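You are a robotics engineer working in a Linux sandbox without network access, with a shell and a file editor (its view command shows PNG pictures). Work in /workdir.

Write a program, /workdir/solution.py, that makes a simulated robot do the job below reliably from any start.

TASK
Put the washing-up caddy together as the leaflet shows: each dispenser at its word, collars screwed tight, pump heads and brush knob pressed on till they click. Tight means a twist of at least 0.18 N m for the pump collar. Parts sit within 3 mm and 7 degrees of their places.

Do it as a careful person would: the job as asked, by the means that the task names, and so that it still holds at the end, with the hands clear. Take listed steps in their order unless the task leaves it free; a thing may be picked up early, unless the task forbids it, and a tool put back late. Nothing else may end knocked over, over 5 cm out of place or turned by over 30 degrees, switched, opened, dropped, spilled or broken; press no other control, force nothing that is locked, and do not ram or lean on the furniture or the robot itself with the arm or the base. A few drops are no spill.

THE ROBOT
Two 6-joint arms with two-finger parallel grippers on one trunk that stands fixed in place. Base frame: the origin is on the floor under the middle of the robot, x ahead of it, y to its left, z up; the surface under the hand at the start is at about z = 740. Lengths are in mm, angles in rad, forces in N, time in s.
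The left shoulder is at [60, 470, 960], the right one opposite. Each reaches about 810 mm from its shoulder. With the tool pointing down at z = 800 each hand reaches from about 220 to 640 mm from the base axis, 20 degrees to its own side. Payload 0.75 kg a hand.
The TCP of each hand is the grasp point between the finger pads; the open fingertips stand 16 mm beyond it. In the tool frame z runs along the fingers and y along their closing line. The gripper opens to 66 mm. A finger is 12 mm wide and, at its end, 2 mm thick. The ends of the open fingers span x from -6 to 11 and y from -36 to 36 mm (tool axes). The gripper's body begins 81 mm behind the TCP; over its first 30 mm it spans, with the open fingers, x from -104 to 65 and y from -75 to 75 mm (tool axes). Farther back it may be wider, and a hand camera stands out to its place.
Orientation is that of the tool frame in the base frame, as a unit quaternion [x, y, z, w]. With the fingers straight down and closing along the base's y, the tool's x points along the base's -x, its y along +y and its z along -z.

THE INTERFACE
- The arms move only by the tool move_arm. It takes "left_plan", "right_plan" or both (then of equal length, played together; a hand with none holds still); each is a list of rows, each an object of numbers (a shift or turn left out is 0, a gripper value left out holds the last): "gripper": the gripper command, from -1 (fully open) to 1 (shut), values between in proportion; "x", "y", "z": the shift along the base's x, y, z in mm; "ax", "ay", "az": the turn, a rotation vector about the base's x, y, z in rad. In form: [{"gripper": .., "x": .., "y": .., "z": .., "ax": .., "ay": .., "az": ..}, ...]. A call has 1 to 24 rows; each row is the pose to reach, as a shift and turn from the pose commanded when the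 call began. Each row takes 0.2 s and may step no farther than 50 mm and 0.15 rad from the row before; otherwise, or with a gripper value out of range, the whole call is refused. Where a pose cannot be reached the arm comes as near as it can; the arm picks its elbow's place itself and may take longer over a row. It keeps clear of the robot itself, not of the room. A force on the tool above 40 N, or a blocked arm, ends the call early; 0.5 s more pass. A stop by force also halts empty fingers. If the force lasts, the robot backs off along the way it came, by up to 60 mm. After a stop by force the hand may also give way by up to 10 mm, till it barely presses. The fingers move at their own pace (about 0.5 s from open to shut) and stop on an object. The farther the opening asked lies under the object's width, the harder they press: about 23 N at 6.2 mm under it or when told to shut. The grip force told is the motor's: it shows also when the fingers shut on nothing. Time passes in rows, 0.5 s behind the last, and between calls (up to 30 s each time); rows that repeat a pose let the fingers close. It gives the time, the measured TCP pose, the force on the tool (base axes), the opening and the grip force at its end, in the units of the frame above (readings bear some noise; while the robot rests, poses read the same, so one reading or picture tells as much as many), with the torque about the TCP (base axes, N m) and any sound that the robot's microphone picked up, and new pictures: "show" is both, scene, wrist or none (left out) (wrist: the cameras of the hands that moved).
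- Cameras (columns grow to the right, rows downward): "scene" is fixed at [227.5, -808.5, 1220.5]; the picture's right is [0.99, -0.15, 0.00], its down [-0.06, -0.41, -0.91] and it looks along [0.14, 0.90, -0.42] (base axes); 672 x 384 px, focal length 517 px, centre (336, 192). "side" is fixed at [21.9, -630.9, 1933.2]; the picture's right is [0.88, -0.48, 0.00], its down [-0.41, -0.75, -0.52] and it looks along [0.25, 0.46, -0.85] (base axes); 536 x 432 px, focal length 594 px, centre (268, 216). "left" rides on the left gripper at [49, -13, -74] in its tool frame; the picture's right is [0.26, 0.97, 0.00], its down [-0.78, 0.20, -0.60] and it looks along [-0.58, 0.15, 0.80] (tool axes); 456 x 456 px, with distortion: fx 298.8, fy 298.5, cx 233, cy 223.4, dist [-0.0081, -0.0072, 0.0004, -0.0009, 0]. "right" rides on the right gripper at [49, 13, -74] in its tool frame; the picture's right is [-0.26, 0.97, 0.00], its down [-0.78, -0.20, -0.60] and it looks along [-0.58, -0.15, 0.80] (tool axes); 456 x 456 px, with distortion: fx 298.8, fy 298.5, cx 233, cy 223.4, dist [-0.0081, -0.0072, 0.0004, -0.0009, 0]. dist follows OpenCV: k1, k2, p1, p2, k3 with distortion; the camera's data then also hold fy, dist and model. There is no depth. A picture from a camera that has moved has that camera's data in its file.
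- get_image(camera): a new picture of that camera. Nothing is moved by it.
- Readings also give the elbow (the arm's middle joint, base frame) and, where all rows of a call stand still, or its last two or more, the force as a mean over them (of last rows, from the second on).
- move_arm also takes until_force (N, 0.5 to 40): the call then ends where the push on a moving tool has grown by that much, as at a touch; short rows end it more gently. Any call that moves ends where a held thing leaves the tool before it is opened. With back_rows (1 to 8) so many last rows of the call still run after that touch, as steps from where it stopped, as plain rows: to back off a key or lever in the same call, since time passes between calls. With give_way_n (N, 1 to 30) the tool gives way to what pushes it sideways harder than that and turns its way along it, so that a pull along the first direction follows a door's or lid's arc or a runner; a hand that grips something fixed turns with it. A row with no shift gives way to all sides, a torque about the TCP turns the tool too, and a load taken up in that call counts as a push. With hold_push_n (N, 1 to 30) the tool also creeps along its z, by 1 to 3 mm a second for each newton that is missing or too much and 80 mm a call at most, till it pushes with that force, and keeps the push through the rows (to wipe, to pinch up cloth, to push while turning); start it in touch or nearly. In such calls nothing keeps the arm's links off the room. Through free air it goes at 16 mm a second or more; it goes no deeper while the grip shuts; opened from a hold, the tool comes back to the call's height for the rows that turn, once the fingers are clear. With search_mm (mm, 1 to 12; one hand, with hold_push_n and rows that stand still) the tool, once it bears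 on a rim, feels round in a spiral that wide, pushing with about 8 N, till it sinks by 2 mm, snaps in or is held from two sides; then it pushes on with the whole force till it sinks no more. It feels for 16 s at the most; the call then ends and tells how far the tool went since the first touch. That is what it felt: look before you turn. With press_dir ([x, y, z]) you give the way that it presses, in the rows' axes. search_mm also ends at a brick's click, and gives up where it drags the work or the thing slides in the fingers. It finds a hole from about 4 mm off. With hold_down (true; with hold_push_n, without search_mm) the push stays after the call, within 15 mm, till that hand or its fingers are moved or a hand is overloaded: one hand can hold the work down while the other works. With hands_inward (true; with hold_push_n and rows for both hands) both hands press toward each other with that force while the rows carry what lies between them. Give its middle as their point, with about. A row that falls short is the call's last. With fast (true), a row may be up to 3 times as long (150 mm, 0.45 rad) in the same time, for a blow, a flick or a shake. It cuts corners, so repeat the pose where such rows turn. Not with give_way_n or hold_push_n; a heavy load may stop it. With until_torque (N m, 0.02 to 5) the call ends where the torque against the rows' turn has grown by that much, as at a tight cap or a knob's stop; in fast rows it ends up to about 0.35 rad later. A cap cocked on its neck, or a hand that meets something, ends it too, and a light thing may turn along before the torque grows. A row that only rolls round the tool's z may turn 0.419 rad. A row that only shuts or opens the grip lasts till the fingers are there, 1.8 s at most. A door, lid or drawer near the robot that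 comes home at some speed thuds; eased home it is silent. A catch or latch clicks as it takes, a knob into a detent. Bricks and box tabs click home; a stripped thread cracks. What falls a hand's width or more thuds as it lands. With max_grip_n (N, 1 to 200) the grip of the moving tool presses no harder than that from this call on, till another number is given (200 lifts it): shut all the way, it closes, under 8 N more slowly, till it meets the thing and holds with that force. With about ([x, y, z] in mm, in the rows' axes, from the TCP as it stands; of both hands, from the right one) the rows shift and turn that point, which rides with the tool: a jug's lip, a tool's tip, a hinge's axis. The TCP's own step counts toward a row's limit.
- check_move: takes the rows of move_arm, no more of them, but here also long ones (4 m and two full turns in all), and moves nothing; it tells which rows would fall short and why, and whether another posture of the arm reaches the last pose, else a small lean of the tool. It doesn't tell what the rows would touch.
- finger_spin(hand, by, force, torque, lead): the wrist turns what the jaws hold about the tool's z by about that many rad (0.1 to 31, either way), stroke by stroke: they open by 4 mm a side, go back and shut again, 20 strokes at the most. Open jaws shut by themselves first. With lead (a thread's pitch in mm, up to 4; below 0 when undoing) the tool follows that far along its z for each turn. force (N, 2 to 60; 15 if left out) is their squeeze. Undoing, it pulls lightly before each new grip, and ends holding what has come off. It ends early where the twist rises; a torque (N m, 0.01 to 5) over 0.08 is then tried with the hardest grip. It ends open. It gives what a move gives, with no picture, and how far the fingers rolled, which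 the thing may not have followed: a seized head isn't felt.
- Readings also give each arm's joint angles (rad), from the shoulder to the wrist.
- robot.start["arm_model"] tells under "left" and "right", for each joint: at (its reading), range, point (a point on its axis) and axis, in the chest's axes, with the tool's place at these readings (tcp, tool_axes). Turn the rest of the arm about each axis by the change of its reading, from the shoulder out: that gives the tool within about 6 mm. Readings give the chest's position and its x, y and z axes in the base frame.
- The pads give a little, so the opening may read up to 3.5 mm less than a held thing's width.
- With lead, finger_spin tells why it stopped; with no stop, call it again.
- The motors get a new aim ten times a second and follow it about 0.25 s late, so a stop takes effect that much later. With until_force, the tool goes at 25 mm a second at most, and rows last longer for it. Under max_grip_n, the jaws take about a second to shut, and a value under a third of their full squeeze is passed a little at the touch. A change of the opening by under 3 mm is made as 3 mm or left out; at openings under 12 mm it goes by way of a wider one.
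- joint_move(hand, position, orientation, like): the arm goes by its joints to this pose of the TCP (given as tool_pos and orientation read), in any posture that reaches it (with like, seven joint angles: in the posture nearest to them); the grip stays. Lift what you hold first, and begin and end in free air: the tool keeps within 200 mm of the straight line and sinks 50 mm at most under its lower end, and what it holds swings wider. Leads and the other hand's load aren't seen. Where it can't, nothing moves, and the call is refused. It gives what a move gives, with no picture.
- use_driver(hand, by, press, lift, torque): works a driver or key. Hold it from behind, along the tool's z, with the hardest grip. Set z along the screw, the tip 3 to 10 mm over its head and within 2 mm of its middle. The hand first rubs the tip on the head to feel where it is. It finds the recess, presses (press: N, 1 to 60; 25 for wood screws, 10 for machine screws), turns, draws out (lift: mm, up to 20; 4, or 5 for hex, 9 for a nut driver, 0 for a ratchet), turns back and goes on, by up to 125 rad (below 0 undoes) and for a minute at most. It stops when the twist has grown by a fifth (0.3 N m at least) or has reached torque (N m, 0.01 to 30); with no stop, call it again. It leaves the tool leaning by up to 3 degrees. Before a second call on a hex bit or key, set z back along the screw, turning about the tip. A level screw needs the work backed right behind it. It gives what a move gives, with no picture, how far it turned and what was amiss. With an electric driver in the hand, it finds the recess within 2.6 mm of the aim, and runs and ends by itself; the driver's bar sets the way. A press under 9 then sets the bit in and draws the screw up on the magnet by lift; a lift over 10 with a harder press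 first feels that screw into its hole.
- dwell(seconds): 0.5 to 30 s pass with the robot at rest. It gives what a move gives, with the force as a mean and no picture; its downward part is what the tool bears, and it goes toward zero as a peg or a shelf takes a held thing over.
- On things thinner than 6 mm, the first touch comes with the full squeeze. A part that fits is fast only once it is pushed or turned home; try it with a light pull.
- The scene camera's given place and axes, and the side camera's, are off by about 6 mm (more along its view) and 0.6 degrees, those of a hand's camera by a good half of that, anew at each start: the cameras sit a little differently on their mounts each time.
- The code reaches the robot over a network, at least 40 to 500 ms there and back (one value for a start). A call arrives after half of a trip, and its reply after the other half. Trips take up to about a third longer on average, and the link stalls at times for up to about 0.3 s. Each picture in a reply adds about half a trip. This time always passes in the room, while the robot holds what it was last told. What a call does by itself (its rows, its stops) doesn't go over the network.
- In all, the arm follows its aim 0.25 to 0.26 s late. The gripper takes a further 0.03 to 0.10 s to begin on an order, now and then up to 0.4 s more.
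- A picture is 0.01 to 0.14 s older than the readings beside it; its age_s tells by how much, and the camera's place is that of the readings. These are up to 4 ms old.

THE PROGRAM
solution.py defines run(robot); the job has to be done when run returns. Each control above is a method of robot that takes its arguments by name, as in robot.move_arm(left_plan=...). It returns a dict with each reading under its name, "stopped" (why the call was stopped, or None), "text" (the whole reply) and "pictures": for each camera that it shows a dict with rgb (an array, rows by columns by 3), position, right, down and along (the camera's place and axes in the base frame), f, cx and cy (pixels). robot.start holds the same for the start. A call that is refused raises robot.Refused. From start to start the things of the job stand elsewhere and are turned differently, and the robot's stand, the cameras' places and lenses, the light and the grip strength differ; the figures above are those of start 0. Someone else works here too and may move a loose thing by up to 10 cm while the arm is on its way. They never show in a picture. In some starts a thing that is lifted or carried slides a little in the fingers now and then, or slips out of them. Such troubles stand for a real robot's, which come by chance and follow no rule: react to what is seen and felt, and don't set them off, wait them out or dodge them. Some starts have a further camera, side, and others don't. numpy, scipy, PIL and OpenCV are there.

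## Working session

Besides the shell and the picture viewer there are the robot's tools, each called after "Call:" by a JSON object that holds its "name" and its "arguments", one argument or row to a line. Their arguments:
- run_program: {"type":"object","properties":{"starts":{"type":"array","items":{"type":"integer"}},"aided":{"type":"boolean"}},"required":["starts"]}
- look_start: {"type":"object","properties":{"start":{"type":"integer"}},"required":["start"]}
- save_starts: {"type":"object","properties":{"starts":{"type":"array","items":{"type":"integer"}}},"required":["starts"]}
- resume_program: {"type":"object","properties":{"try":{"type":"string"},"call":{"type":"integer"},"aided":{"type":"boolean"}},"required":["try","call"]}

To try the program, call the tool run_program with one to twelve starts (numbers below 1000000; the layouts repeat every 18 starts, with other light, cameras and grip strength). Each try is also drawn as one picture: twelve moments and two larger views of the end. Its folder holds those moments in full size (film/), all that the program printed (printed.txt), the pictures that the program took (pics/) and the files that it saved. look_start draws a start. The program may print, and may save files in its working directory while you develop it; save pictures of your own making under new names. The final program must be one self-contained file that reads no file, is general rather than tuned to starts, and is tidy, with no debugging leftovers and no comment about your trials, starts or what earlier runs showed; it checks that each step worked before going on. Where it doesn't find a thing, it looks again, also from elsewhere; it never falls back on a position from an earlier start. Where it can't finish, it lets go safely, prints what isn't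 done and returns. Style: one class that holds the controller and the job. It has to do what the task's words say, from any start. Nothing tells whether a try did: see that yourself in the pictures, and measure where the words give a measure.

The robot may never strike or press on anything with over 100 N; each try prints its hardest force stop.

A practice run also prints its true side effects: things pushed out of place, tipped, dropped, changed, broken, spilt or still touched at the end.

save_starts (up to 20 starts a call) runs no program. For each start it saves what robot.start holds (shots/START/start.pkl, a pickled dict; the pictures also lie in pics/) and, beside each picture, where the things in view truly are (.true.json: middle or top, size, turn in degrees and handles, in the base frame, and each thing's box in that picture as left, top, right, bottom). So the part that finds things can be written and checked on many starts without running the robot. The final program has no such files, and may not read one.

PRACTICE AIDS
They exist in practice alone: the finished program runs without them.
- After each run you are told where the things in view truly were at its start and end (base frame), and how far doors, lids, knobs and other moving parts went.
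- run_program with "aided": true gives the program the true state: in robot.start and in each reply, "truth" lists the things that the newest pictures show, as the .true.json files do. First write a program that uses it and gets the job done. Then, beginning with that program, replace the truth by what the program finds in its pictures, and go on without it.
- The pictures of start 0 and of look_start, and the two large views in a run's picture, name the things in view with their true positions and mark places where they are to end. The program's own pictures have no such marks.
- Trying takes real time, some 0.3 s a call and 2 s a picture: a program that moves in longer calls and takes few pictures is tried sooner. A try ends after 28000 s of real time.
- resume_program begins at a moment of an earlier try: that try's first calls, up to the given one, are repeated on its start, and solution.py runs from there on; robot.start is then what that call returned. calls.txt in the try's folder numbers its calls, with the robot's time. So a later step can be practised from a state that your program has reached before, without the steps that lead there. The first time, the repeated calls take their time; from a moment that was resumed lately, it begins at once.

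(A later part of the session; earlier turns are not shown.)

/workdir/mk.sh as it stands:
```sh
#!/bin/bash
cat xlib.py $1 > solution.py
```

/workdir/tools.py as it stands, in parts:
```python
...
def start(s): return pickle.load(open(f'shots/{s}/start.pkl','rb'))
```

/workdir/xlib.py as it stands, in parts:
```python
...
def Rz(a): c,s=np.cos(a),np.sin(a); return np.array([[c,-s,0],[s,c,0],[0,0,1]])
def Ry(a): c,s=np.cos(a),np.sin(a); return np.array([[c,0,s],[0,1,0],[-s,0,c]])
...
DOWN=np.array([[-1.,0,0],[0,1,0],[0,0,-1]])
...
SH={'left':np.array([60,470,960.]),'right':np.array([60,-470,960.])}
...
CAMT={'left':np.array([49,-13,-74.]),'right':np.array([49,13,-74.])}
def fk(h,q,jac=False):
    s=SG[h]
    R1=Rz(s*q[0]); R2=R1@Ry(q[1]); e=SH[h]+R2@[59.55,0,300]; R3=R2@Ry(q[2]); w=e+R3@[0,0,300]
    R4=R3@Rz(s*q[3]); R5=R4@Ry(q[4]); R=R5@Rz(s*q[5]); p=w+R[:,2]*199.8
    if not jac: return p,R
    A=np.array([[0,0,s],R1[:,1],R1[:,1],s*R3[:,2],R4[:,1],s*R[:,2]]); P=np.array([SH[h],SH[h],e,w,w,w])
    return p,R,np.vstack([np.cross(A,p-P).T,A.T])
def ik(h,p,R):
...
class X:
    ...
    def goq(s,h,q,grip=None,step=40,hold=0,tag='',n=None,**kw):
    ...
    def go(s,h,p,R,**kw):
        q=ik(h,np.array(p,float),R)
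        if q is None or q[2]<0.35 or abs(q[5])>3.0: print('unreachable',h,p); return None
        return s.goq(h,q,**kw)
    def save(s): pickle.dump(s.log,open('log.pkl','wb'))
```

Call:
{"name": "run_program", "arguments": {
  "starts": [0,3,7]
}}

```text
start 0: the program ran to its end; ended at 61 s after 41 calls; force stops 0; side effects: none; picture: runs/004_start0/film.png
truly, at the start (base frame, mm): caddy base middle [502.0, 9.0, 760.0], turned -86.0 degrees; dish soap dispenser middle [417.0, 367.0, 794.0], turned -117.0 degrees; soap pump middle [520.0, -213.0, 819.0], turned -97.0 degrees; hand soap dispenser middle [321.0, 163.0, 794.0], turned -7.0 degrees; soap pump middle [580.0, -220.0, 819.0], turned -97.0 degrees; drain grid middle [622.0, 303.0, 768.0], turned 131.0 degrees; pumice block middle [385.0, 247.0, 767.0], turned 45.0 degrees; laundry soap bar middle [422.0, -279.0, 767.0], turned 87.0 degrees; brush dish middle [384.0, -178.0, 752.0], turned -21.0 degrees; brush head middle [311.0, -288.0, 764.0], turned -139.0 degrees; pump collar middle [409.0, -14.0, 748.0], turned -70.0 degrees; pump head middle [309.0, 3.0, 750.0], turned 125.0 degrees; pump collar middle [355.0, 88.0, 748.0], turned -33.0 degrees; pump head middle [358.0, -108.0, 750.0], turned -72.0 degrees; brush knob middle [604.0, -117.0, 756.0], turned 68.0 degrees; pump block middle [550.0, -217.0, 776.0], turned -97.0 degrees
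truly, at the end (base frame, mm): caddy base middle [502.0, 9.0, 760.0], turned -86.0 degrees; dish soap dispenser middle [417.0, 367.0, 794.0], turned -117.0 degrees; soap pump middle [520.0, -213.0, 819.0], turned -97.0 degrees; hand soap dispenser middle [321.0, 163.0, 794.0], turned -7.0 degrees; soap pump middle [580.0, -220.0, 819.0], turned -97.0 degrees; drain grid middle [622.0, 303.0, 768.0], turned 131.0 degrees; pumice block middle [385.0, 247.0, 767.0], turned 45.0 degrees; laundry soap bar middle [422.0, -279.0, 767.0], turned 87.0 degrees; brush dish middle [384.0, -178.0, 752.0], turned -21.0 degrees; brush head middle [311.0, -288.0, 764.0], turned -139.0 degrees; pump collar middle [409.0, -14.0, 748.0], turned -70.0 degrees; pump head middle [309.0, 3.0, 750.0], turned 125.0 degrees; pump collar middle [355.0, 88.0, 748.0], turned -33.0 degrees; pump head middle [358.0, -108.0, 750.0], turned -72.0 degrees; brush knob middle [604.0, -117.0, 756.0], turned 68.0 degrees; link tube middle [409.0, 472.0, 771.0], turned -90.0 degrees
rr [ -3.2  -1.1 -13.1] w 65.9 0.1  
dwell2     l 31.9 dq [ -4. -18.  -8.  -2.  -1.  -5.] tau [-0.19  1.63 -0.12  0.01 -0.77  0.01] perr [ -2.6  -1.  -12. ] w 65.9 0.0  
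n1_0.04    l 33.0 dq [-2. 19. -8.  2. 13.  4.] tau [-0.25 -1.04 -0.95 -0.15 -0.35  0.01] perr [ 0.7 -1.5  6.2] w 65.9 0.1  
n1_0       l 34.2 dq [ -1. -16. -15.  -5.  -3.  -8.] tau [-0.12  1.86  0.8   0.04 -0.11  0.03] perr [ -5.1   1.3 -12. ] w 65.9 0.0  
n4_0.04    l 35.9 dq [-2. 12. -1.  3.  6. -0.] tau [-0.28 -0.86 -0.93 -0.2  -0.49 -0.04] perr [ 0.9 -1.1  5.1] w 65.9 0.1  
n4_0       l 37.6 dq [ -0. -16. -15.  -5.  -3.  -1.] tau [-0.31  1.6   0.3  -0.1  -0.38 -0.01] perr [ -4.7   2.1 -12.1] w 65.9 0.1  
n12_0.04   l 41.0 dq [ 5. 16. -6.  0. 10.  7.] tau [-0.09 -0.98 -0.91 -0.07 -0.24  0.  ] perr [1.9 1.5 5.1] w 65.9 0.1  
n12_0      l 44.4 dq [ -1. -16. -15.  -5.   1.  -5.] tau [-0.03  2.15  0.8   0.05 -0.24  0.03] perr [ -4.8   1.  -12. ] w 65.9 0.1  
z1000      l 45.5 dq [ -0. -13. -23.  -5.  13.  -3.] tau [ 0.04  2.3   1.13  0.08 -0.43 -0.  ] perr [ -2.4   0.1 -12.7] w 65.9 0.0  
z950       l 46.6 dq [-0. 12. -6. -5. -1. -3.] tau [-0.27 -1.49 -1.9  -0.08 -0.61 -0.02] perr [-1.7 -0.3  3.7] w 65.9 0.0  
z900       l 47.8 dq [-0. 16. -8. -5.  3. -3.] tau [ 0.04 -1.47 -1.32  0.05 -0.19  0.02] perr [-1.4  0.1  5.3] w 65.9 0.0  
z950       l 48.9 dq [ -0. -14. -18.  -5.  10.  -3.] tau [ 0.18  2.48  1.21  0.12 -0.4   0.03] perr [ -3.    0.8 -11.5] w 65.9 0.0  
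z1000      l 50.0 dq [ -0. -18.  -7.  -5.   4.  -3.] tau [ 0.07  1.97  0.89  0.08 -0.44  0.02] perr [ -0.7  -1.  -11.2] w 65.9 0.0  
x300       l 52.2 dq [  1.   9.   9.  -7. -18.   1.] tau [ 0.08 -0.12 -2.1   0.05 -1.08  0.01] perr [-1.1 -0.6  5.3] w 65.9 0.0  
x400       l 53.5 dq [ -1.  19. -16.  -9.   1.  -3.] tau [ 0.12  0.53  2.32  0.03  1.05 -0.  ] perr [-4.6 -0.5  2.5] w 65.9 0.0  
x500       l 54.9 dq [  2.  17. -25. -10.   8.   1.] tau [-0.19  0.36  2.59 -0.15  1.61  0.02] perr [-4.8  0.8  0.9] w 65.9 0.1  
x600       l 56.5 dq [  1.  22. -44. -10.  20.  -4.] tau [ 0.01  2.    3.74 -0.07  2.83  0.01] perr [-4.  -1.3 -0.9] w 65.9 0.0  
x500       l 58.0 dq [  6. -12.   2. -10.  -3.   8.] tau [-0.35 -0.17 -3.03 -0.2  -2.06 -0.03] perr [-0.3  1.1 -5.8] w 65.9 0.0  
x400       l 59.3 dq [ 6. -0.  1. -9. -8.  9.] tau [ 0.24 -0.44 -2.82  0.07 -1.48 -0.02] perr [-1.   0.5  0.5] w 65.9 0.0  
x300       l 60.7 dq [-2. -3. 11. -7. -8.  1.] tau [ 0.01 -0.51 -2.44 -0.02 -1.   -0.02] perr [ 0.8 -2.5  2.2] w 65.9 0.1  
30.27067542076111

start 3: the program ran to its end; ended at 55 s after 41 calls; force stops 0; side effects: none; picture: runs/004_start3/film.png
truly, at the start (base frame, mm): caddy base middle [483.0, -90.0, 760.0], turned -90.0 degrees; dish soap dispenser middle [565.0, 224.0, 794.0], turned 16.0 degrees; soap pump middle [446.0, -373.0, 819.0], turned -73.0 degrees; hand soap dispenser middle [594.0, 131.0, 794.0], turned 32.0 degrees; soap pump middle [503.0, -356.0, 819.0], turned -73.0 degrees; drain grid middle [349.0, 170.0, 768.0], turned -163.0 degrees; pumice block middle [615.0, -71.0, 767.0], turned -158.0 degrees; laundry soap bar middle [597.0, -307.0, 767.0], turned 67.0 degrees; brush dish middle [326.0, -244.0, 752.0], turned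 -126.0 degrees; brush head middle [353.0, -367.0, 764.0], turned 85.0 degrees; pump collar middle [369.0, 26.0, 748.0], turned 18.0 degrees; pump head middle [388.0, -98.0, 750.0], turned -48.0 degrees; pump collar middle [329.0, -63.0, 748.0], turned -18.0 degrees; pump head middle [300.0, -121.0, 750.0], turned -75.0 degrees; brush knob middle [595.0, -218.0, 756.0], turned 102.0 degrees; pump block middle [475.0, -365.0, 776.0], turned -73.0 degrees
truly, at the end (base frame, mm): caddy base middle [483.0, -90.0, 760.0], turned -90.0 degrees; dish soap dispenser middle [565.0, 224.0, 794.0], turned 16.0 degrees; soap pump middle [446.0, -373.0, 819.0], turned -73.0 degrees; hand soap dispenser middle [594.0, 131.0, 794.0], turned 32.0 degrees; soap pump middle [503.0, -356.0, 819.0], turned -73.0 degrees; drain grid middle [349.0, 170.0, 768.0], turned -163.0 degrees; pumice block middle [615.0, -71.0, 767.0], turned -158.0 degrees; laundry soap bar middle [597.0, -307.0, 767.0], turned 67.0 degrees; brush dish middle [326.0, -244.0, 752.0], turned -126.0 degrees; brush head middle [353.0, -367.0, 764.0], turned 85.0 degrees; pump collar middle [369.0, 26.0, 748.0], turned 18.0 degrees; pump head middle [388.0, -98.0, 750.0], turned -48.0 degrees; pump collar middle [329.0, -63.0, 748.0], turned -18.0 degrees; pump head middle [300.0, -121.0, 750.0], turned -75.0 degrees; brush knob middle [595.0, -218.0, 756.0], turned 102.0 degrees; link tube middle [409.0, 372.0, 771.0], turned -90.0 degrees
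0.5 -11.1] w 66.0 0.0  
dwell2     l 28.9 dq [ -0. -13. -14. -13.  -3.   8.] tau [ 0.23  1.75  0.37  0.19 -0.43  0.03] perr [ -4.   -0.4 -10.3] w 66.0 0.1  
n1_0.04    l 29.9 dq [-0. 14.  6. -7. -3.  7.] tau [-0.25 -1.13 -1.13 -0.14 -0.4  -0.02] perr [ 0.8 -1.8  7.8] w 66.0 0.1  
n1_0       l 30.9 dq [ -1. -16. -15.  -9.  -8.  -1.] tau [-0.05  2.12  0.97  0.04 -0.15  0.01] perr [ -5.7   1.4 -11.3] w 66.0 0.2  
n4_0.04    l 32.5 dq [  5.  19. -10.  -5.   3.   9.] tau [-0.06 -1.39 -0.74 -0.08 -0.01 -0.01] perr [-0.2  1.5  6.6] w 66.0 0.0  
n4_0       l 34.1 dq [  4.  -9. -23. -16.  -3.   4.] tau [-0.14  1.8   0.72 -0.   -0.18  0.02] perr [ -6.7   2.8 -10.9] w 66.0 0.1  
n12_0.04   l 37.3 dq [ 5. 19. -8. -4.  4.  5.] tau [-0.16 -1.29 -0.52 -0.11  0.14 -0.  ] perr [0.2 1.8 6.5] w 66.0 0.0  
n12_0      l 40.5 dq [  2. -14. -20. -16.  -3.   2.] tau [ 0.01  2.02  0.89  0.11 -0.2   0.05] perr [ -6.    1.5 -12.3] w 66.0 0.1  
z1000      l 41.5 dq [  2. -11. -19. -10.   2.   2.] tau [-0.18  2.29  1.39 -0.01 -0.14  0.01] perr [ -2.9   1.2 -11.2] w 66.0 0.0  
z950       l 42.5 dq [ 4. 11. -2. -9. -6.  2.] tau [ 0.56 -0.97 -1.88  0.31 -0.91  0.  ] perr [-1.4  0.4  4.9] w 66.0 0.1  
z900       l 43.6 dq [ 4. 22. -8. -9. -2.  2.] tau [-0.1  -2.02 -1.45  0.01 -0.1  -0.01] perr [-1.6  0.9  7.8] w 66.0 0.2  
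z950       l 44.6 dq [  4. -10. -18.  -9.   1.   2.] tau [ 0.01  1.96  1.    0.08 -0.24  0.01] perr [ -4.    2.3 -10. ] w 66.0 0.0  
z1000      l 45.6 dq [  2. -17. -13.  -9.   1.   2.] tau [-0.04  2.07  0.96  0.09 -0.4  -0.  ] perr [ -1.8   0.7 -11.1] w 66.0 0.0  
x300       l 47.6 dq [  5.   7.   9.  -9. -18.   8.] tau [ 0.18 -0.03 -1.94  0.14 -1.1   0.03] perr [-0.6 -0.2  4.4] w 66.0 0.0  
x400       l 48.8 dq [  6.  23. -16. -10.  -6.   7.] tau [ 0.16  0.81  2.81 -0.01  1.32 -0.03] perr [-5.7  2.1  3.2] w 66.0 0.1  
x500       l 50.0 dq [  2.  21. -23. -10.  -3.   2.] tau [ 0.12  1.21  3.05 -0.01  1.63 -0.02] perr [-6.5  0.7  3. ] w 66.0 0.0  
x600       l 51.5 dq [  6.  12. -23. -10.   4.   3.] tau [ 0.25  1.98  4.01  0.02  3.2  -0.01] perr [-3.2  1.6 -0.2] w 66.0 0.1  
x500       l 52.9 dq [ 11. -10.   3. -10. -10.  13.] tau [-0.07 -0.26 -3.17 -0.08 -2.24 -0.06] perr [-0.6  3.  -3.8] w 66.0 0.0  
x400       l 54.1 dq [  9.  -4.  10. -10. -15.  13.] tau [ 0.01  0.14 -2.79 -0.05 -1.85 -0.02] perr [0.7 1.3 1.6] w 66.0 0.1  
x300       l 55.4 dq [ 14.  11.  13. -10. -25.  15.] tau [ 0.02 -0.22 -2.35 -0.03 -1.28 -0.01] perr [0.3 1.7 6.6] w 66.0 0.2  
27.76452350616455

start 7: the program ran to its end; ended at 56 s after 41 calls; force stops 0; side effects: none; picture: runs/004_start7/film.png
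truly, at the start (base frame, mm): caddy base middle [466.0, 0.0, 760.0], turned -91.0 degrees; dish soap dispenser middle [565.0, 309.0, 794.0], turned 156.0 degrees; soap pump middle [511.0, -200.0, 819.0], turned -93.0 degrees; hand soap dispenser middle [440.0, 242.0, 794.0], turned -108.0 degrees; soap pump middle [570.0, -204.0, 819.0], turned -93.0 degrees; drain grid middle [345.0, 222.0, 768.0], turned 12.0 degrees; pumice block middle [566.0, 123.0, 767.0], turned 179.0 degrees; laundry soap bar middle [419.0, -285.0, 767.0], turned 26.0 degrees; brush dish middle [357.0, -145.0, 752.0], turned -69.0 degrees; brush head middle [338.0, -226.0, 764.0], turned 103.0 degrees; pump collar middle [325.0, 121.0, 748.0], turned -176.0 degrees; pump head middle [362.0, -23.0, 750.0], turned -82.0 degrees; pump collar middle [296.0, -6.0, 748.0], turned -103.0 degrees; pump head middle [352.0, -77.0, 750.0], turned -88.0 degrees; brush knob middle [569.0, -71.0, 756.0], turned 100.0 degrees; pump block middle [540.0, -202.0, 776.0], turned -93.0 degrees
truly, at the end (base frame, mm): caddy base middle [466.0, 0.0, 760.0], turned -91.0 degrees; dish soap dispenser middle [565.0, 309.0, 794.0], turned 156.0 degrees; soap pump middle [511.0, -200.0, 819.0], turned -93.0 degrees; hand soap dispenser middle [440.0, 242.0, 794.0], turned -108.0 degrees; soap pump middle [570.0, -204.0, 819.0], turned -93.0 degrees; drain grid middle [345.0, 222.0, 768.0], turned 12.0 degrees; pumice block middle [566.0, 123.0, 767.0], turned 179.0 degrees; laundry soap bar middle [419.0, -285.0, 767.0], turned 26.0 degrees; brush dish middle [357.0, -145.0, 752.0], turned -69.0 degrees; brush head middle [338.0, -226.0, 764.0], turned 103.0 degrees; pump collar middle [325.0, 121.0, 748.0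], turned -176.0 degrees; pump head middle [362.0, -23.0, 750.0], turned -82.0 degrees; pump collar middle [296.0, -6.0, 748.0], turned -103.0 degrees; pump head middle [352.0, -77.0, 750.0], turned -88.0 degrees; brush knob middle [569.0, -71.0, 756.0], turned 100.0 degrees; link tube middle [409.0, 472.0, 771.0], turned -90.0 degrees
 -11. ] w 66.0 0.0  
dwell2     l 29.3 dq [  1. -11. -15.  -9.   4.   5.] tau [ 0.04  1.63  0.23  0.04 -0.46  0.03] perr [ -2.9   0.1 -10.2] w 66.0 0.1  
n1_0.04    l 30.3 dq [-2. 21. -4.  3.  6.  4.] tau [ 0.21 -1.2  -0.92  0.02 -0.28 -0.02] perr [ 0.6 -1.2  8.6] w 66.0 0.2  
n1_0       l 31.4 dq [ -0. -12. -18.  -9.  -4.  -1.] tau [ 0.14  1.82  0.55  0.15 -0.31  0.04] perr [ -5.9   1.9 -11. ] w 66.0 0.0  
n4_0.04    l 33.0 dq [ 4. 14. -1. -2.  4.  7.] tau [-0.01 -1.33 -0.78 -0.11 -0.11 -0.01] perr [1.9 0.2 6.5] w 66.0 0.1  
n4_0       l 34.6 dq [ -3. -14. -16. -10.  -1.   2.] tau [-0.31  2.02  1.03 -0.07 -0.17 -0.03] perr [ -5.7  -0.5 -11.5] w 66.0 0.0  
n12_0.04   l 37.8 dq [-0. 14. -4.  0.  6. -2.] tau [ 0.07 -0.65 -0.05 -0.04  0.14 -0.  ] perr [0.3 0.1 5.2] w 66.0 0.0  
n12_0      l 41.0 dq [  4. -12. -20.  -9.   6.   4.] tau [-0.18  1.56  0.06 -0.14 -0.59 -0.03] perr [ -3.5   2.8 -11.9] w 66.0 0.1  
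z1000      l 42.0 dq [  6. -13. -19.  -9.   9.   4.] tau [ 0.23  2.34  1.15 -0.02 -0.42 -0.04] perr [ -1.2   1.3 -11.8] w 66.0 0.0  
z950       l 43.0 dq [ 4.  7. -4. -9. -1.  4.] tau [-0.27 -1.05 -1.63 -0.07 -0.63 -0.01] perr [-0.7  0.6  2.9] w 66.0 0.0  
z900       l 44.0 dq [  4.  22. -12.  -9.   1.   4.] tau [-0.17 -1.67 -1.47  0.04 -0.23  0.04] perr [-1.6  1.3  6.8] w 66.0 0.1  
z950       l 45.0 dq [  4. -10. -29.  -9.  15.   4.] tau [ 0.29  2.19  1.28  0.2  -0.22  0.01] perr [ -3.6   2.8 -13.3] w 66.0 0.0  
z1000      l 46.0 dq [  4. -11. -23.  -9.   9.   4.] tau [ 0.08  2.39  1.21  0.09 -0.36 -0.  ] perr [ -1.7   1.7 -12. ] w 66.0 0.0  
x300       l 48.0 dq [ -0.  -1.  16.  -9. -16.   1.] tau [-0.13 -0.16 -2.16 -0.07 -1.13  0.02] perr [ 0.8 -2.2  4.3] w 66.0 0.0  
x400       l 49.2 dq [  6.  14. -12.  -9.   1.   6.] tau [ 0.21  0.49  2.53  0.01  1.25 -0.01] perr [-3.   1.6  1.7] w 66.0 0.0  
x500       l 50.4 dq [  1.   5.  -9. -10.   4.   1.] tau [-0.19  0.57  2.66 -0.2   1.63 -0.01] perr [-2.  -0.5 -0.3] w 66.0 0.0  
x600       l 51.8 dq [  4.  12. -25. -10.   7.  -3.] tau [-0.02  2.11  4.01 -0.11  3.12 -0.  ] perr [-2.8  0.3 -1.1] w 66.0 0.1  
x500       l 53.2 dq [  4. -23.  12. -12.  -6.   8.] tau [ 0.03 -0.51 -3.29 -0.06 -2.17 -0.01] perr [ 1.6 -0.5 -6.7] w 66.0 0.1  
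x400       l 54.4 dq [  6.  -9.   3. -12.  -3.  11.] tau [-0.11 -0.23 -2.72 -0.12 -1.56 -0.04] perr [ 0.8 -0.1 -2.5] w 66.0 0.0  
x300       l 55.6 dq [  7.  -1.  16. -12. -16.  12.] tau [-0.26 -0.19 -2.47 -0.11 -1.28 -0.02] perr [ 1.7 -1.2  4.2] w 66.0 0.0  
28.01352024078369
```

```bash
cd /workdir; ls runs; cat runs/*start0/printed.txt | tail -42; python3 -c "
import pickle,glob
for f in sorted(glob.glob('runs/00[4-6]*/log.pkl')):
    L=pickle.load(open(f,'rb')); print(f,L[0]['wall'],L[-1]['wall'])"
```

```text
002_start10
003_start0
004_start0
004_start3
004_start7
           r 2.0 dq [  5.  -9.  19.  -5. -15.   2.] tau [ 0.13 -0.14 -2.28  0.02 -1.21 -0.01] perr [2.4 0.7 3.3] w 65.9 0.1  
home       l 3.4 dq [  4.  11. -15.  -2.  -4.  -0.] tau [ 0.18  0.97  2.98 -0.01  2.07 -0.01] perr [-2.9  3.7  0.8] w 65.9 0.1  
dwell1     l 5.2 dq [  4.   9. -13.  -3.  -3.  -0.] tau [-0.07  1.    2.98 -0.1   2.04  0.  ] perr [-2.5  3.2  0.6] w 65.9 0.0  
dwell5     l 10.9 dq [ 4.  7. -9. -3. -3. -0.] tau [-0.12  0.24  1.74 -0.09  1.36 -0.01] perr [-1.7  2.3  0.8] w 65.9 0.0  
all0.06    l 12.0 dq [-1. 10.  2.  2.  9. -1.] tau [ 0.17 -1.16 -0.82  0.01 -0.23 -0.  ] perr [ 2.1 -2.   5. ] w 65.9 0.0  
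all0       l 13.2 dq [ -0. -16. -15.  -9.   3.  -3.] tau [ 0.18  1.59  0.37  0.14 -0.33  0.01] perr [ -4.2   0.6 -11.9] w 65.9 0.1  
all-0.06   l 14.3 dq [  1. -16. -12.  -9.  -5.  -2.] tau [-0.18  2.08  0.95  0.05 -0.06  0.05] perr [ -3.2   0.5 -12.3] w 65.9 0.2  
all0       l 15.5 dq [-0. 11.  8.  0.  3.  6.] tau [-0.08 -1.41 -1.29 -0.16 -0.52 -0.09] perr [ 1.8 -1.8  7. ] w 65.9 0.1  
all0.005   l 16.4 dq [ 2. 10.  4.  2.  4. -2.] tau [ 0.02 -0.92 -0.47 -0.04 -0.1   0.01] perr [ 2.2 -0.1  5.9] w 65.9 0.0  
all0.01    l 17.6 dq [-0. 10.  4.  1.  2. -0.] tau [ 0.03 -1.02 -0.71 -0.07 -0.08 -0.01] perr [ 1.3 -0.5  5.6] w 65.9 0.1  
all0.015   l 18.6 dq [ 1. 10.  2.  1.  5.  3.] tau [-0.27 -1.21 -1.49 -0.14 -0.7  -0.  ] perr [ 1.9 -0.2  5.2] w 65.9 0.0  
all0.02    l 19.6 dq [ 3. 13. -0.  4.  7.  8.] tau [ 0.15 -1.1  -1.07 -0.03 -0.36 -0.05] perr [2.4 0.6 5.6] w 65.9 0.0  
all0.01    l 20.6 dq [-0.  1. -8. -4. -3. -4.] tau [-0.01  1.04  2.66  0.06  1.48  0.  ] perr [-3.   0.3 -1.2] w 65.9 0.1  
all0       l 21.6 dq [-0. -9. -9. -5. -3. -5.] tau [0.26 1.32 0.87 0.19 0.24 0.03] perr [-3.1  0.9 -6.4] w 65.9 0.1  
all-0.01   l 22.5 dq [ -1. -19. -14.  -5.  -2.   1.] tau [ 0.2   2.03  0.83  0.14 -0.16 -0.01] perr [ -4.3   0.9 -12.7] w 65.9 0.1  
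all-0.02   l 23.5 dq [  1. -18. -12.  -6.  -0.  -0.] tau [ 0.26  2.09  1.04  0.14 -0.06  0.01] perr [ -3.2   0.8 -12.8] w 65.9 0.1  
all-0.03   l 24.4 dq [ -2. -18. -13.  -2.  -3.  -9.] tau [-0.05  1.86  0.81  0.13 -0.08  0.04] perr [ -3.8   0.6 -12.3] w 65.9 0.1  
all-0.035  l 25.4 dq [  2. -17. -13.  -7.  -1.   4.] tau [ 0.15  1.87  0.93  0.07 -0.02  0.  ] perr [ -3.1   1.5 -12.8] w 65.9 0.0  
all-0.04   l 26.3 dq [ -1. -19. -11.  -5.  -4.  -1.] tau [-0.15  2.09  1.21  0.07  0.06  0.05] perr [ -3.8   0.1 -12.8] w 65.9 0.1  
all-0.042  l 27.2 dq [ -3. -19. -10.  -5.  -4.  -3.] tau [ 0.26  1.84  0.96  0.19 -0.03  0.  ] perr [ -3.6  -0.7 -12.8] w 65.9 0.1  
all-0.044  l 28.2 dq [ -2. -19.  -8.  -4.  -5.  -3.] tau [0.17 2.06 1.18 0.18 0.02 0.02] perr [ -3.   -0.1 -12.3] w 65.9 0.0  
all-0.046  l 29.2 dq [ -4. -20. -10.  -2.  -1.  -5.] tau [ 0.23  1.74  0.59  0.17 -0.31  0.01] perr [ -3.2  -1.1 -13.1] w 65.9 0.1  
dwell2     l 31.9 dq [ -4. -18.  -8.  -2.  -1.  -5.] tau [-0.19  1.63 -0.12  0.01 -0.77  0.01] perr [ -2.6  -1.  -12. ] w 65.9 0.0  
n1_0.04    l 33.0 dq [-2. 19. -8.  2. 13.  4.] tau [-0.25 -1.04 -0.95 -0.15 -0.35  0.01] perr [ 0.7 -1.5  6.2] w 65.9 0.1  
n1_0       l 34.2 dq [ -1. -16. -15.  -5.  -3.  -8.] tau [-0.12  1.86  0.8   0.04 -0.11  0.03] perr [ -5.1   1.3 -12. ] w 65.9 0.0  
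n4_0.04    l 35.9 dq [-2. 12. -1.  3.  6. -0.] tau [-0.28 -0.86 -0.93 -0.2  -0.49 -0.04] perr [ 0.9 -1.1  5.1] w 65.9 0.1  
n4_0       l 37.6 dq [ -0. -16. -15.  -5.  -3.  -1.] tau [-0.31  1.6   0.3  -0.1  -0.38 -0.01] perr [ -4.7   2.1 -12.1] w 65.9 0.1  
n12_0.04   l 41.0 dq [ 5. 16. -6.  0. 10.  7.] tau [-0.09 -0.98 -0.91 -0.07 -0.24  0.  ] perr [1.9 1.5 5.1] w 65.9 0.1  
n12_0      l 44.4 dq [ -1. -16. -15.  -5.   1.  -5.] tau [-0.03  2.15  0.8   0.05 -0.24  0.03] perr [ -4.8   1.  -12. ] w 65.9 0.1  
z1000      l 45.5 dq [ -0. -13. -23.  -5.  13.  -3.] tau [ 0.04  2.3   1.13  0.08 -0.43 -0.  ] perr [ -2.4   0.1 -12.7] w 65.9 0.0  
z950       l 46.6 dq [-0. 12. -6. -5. -1. -3.] tau [-0.27 -1.49 -1.9  -0.08 -0.61 -0.02] perr [-1.7 -0.3  3.7] w 65.9 0.0  
z900       l 47.8 dq [-0. 16. -8. -5.  3. -3.] tau [ 0.04 -1.47 -1.32  0.05 -0.19  0.02] perr [-1.4  0.1  5.3] w 65.9 0.0  
z950       l 48.9 dq [ -0. -14. -18.  -5.  10.  -3.] tau [ 0.18  2.48  1.21  0.12 -0.4   0.03] perr [ -3.    0.8 -11.5] w 65.9 0.0  
z1000      l 50.0 dq [ -0. -18.  -7.  -5.   4.  -3.] tau [ 0.07  1.97  0.89  0.08 -0.44  0.02] perr [ -0.7  -1.  -11.2] w 65.9 0.0  
x300       l 52.2 dq [  1.   9.   9.  -7. -18.   1.] tau [ 0.08 -0.12 -2.1   0.05 -1.08  0.01] perr [-1.1 -0.6  5.3] w 65.9 0.0  
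x400       l 53.5 dq [ -1.  19. -16.  -9.   1.  -3.] tau [ 0.12  0.53  2.32  0.03  1.05 -0.  ] perr [-4.6 -0.5  2.5] w 65.9 0.0  
x500       l 54.9 dq [  2.  17. -25. -10.   8.   1.] tau [-0.19  0.36  2.59 -0.15  1.61  0.02] perr [-4.8  0.8  0.9] w 65.9 0.1  
x600       l 56.5 dq [  1.  22. -44. -10.  20.  -4.] tau [ 0.01  2.    3.74 -0.07  2.83  0.01] perr [-4.  -1.3 -0.9] w 65.9 0.0  
x500       l 58.0 dq [  6. -12.   2. -10.  -3.   8.] tau [-0.35 -0.17 -3.03 -0.2  -2.06 -0.03] perr [-0.3  1.1 -5.8] w 65.9 0.0  
x400       l 59.3 dq [ 6. -0.  1. -9. -8.  9.] tau [ 0.24 -0.44 -2.82  0.07 -1.48 -0.02] perr [-1.   0.5  0.5] w 65.9 0.0  
x300       l 60.7 dq [-2. -3. 11. -7. -8.  1.] tau [ 0.01 -0.51 -2.44 -0.02 -1.   -0.02] perr [ 0.8 -2.5  2.2] w 65.9 0.1  
30.27067542076111
runs/004_start0/log.pkl 1798116994.1915224 1798117024.4621978
runs/004_start3/log.pkl 1798116993.1694481 1798117020.9339716
runs/004_start7/log.pkl 1798116993.5935004 1798117021.6070206
```

```bash
cd /workdir; cat > e3.py <<'E'
def run(robot):
    x=X(robot)
    T=robot.start['truth']
    T=T['things'] if isinstance(T,dict) else T
    home={'left':[330,380,1030],'right':[330,-380,1030]}
    for h in home: x.go(h,home[h],DOWN)
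    for h in home:
        for g in (-1,-0.5,0,0.5,1,-1):
            x.goq(h,x.cmd[h],grip=g,hold=4,show='wrist',tag=f'fing{g}')
    seen=set()
    for h in home:
        sg=1 if h=='left' else -1
        for (px,py,pz,yaw,tilt) in [(300,350,1000,0,0),(420,300,1000,0,0),(300,150,1000,0,0),(400,120,1000,0,0),(300,20,950,0,0),(400,100,950,-0.8,0),(400,200,950,0.8,0),(400,200,950,-1.8,0),(400,200,950,1.8,0),(480,100,950,-0.7,0.3),(450,250,950,0,-0.3)]:
            x.go(h,[px,sg*py,pz],Rz(sg*yaw)@Ry(-tilt)@DOWN,show='wrist',tag='survey')
        for t in sorted(T,key=lambda t:-sg*t['centre'][1]):
            c=np.array(t['centre']); n=t['name']
            if (c[1]>0)!=(h=='left') and n!='caddy base': continue
            if n in('link tube','filter spout','plate hoop'): continue
            top=t['foot_top_z'][1]
            pts=[c]
            if n=='caddy base':
                a=np.radians(t['yaw']); pts=[c+k*np.array([np.cos(a),np.sin(a),0]) for k in(-90,0,90) if sg*(c[1]+k*np.sin(a))>-40]
            if n=='soap pump': pts=[c+[0,0,30]]
            for c in pts:
              az0=np.arctan2(c[1]-SH[h][1],c[0]-SH[h][0])
              for daz,tilt,ang in((0,0,0.25),(0.5,0.35,0.55),(-0.9,0.1,0.55)):
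                R=Rz(az0+daz)@Ry(-tilt)@DOWN
                d=R@np.array([-np.sin(ang),-CAMT[h][1]/150,np.cos(ang)])
                for dist in range(120,400,10):
                    p=c-d*dist-R@CAMT[h]
                    ok=p[2]>top+35
                    for u in T:
                        if np.hypot(*(np.array(u['centre'][:2])-p[:2]))<np.hypot(*u['size'][:2])/2+(60 if u['foot_top_z'][1]<p[2]+40 else 110) and p[2]<u['foot_top_z'][1]+35: ok=False
                    if ok: break
                q=ik(h,p,R)
                if q is None or q[2]<0.36 or q[2]>2.6: continue
                pc,Rc=fk(h,x.cmd[h])
                x.go(h,[pc[0],pc[1],max(pc[2],930)],Rc)
                x.go(h,[p[0],p[1],max(p[2],930)],R)
                x.go(h,p,R,show='wrist',tag=n)
        pc,Rc=fk(h,x.cmd[h])
        x.go(h,[pc[0],pc[1],max(pc[2],950)],Rc)
        x.go(h,home[h],DOWN)
    x.save()
    print(x.log[-1]['wall']-x.log[0]['wall'],len(x.log))
E
./mk.sh e3.py
```

```text
(no output)
```

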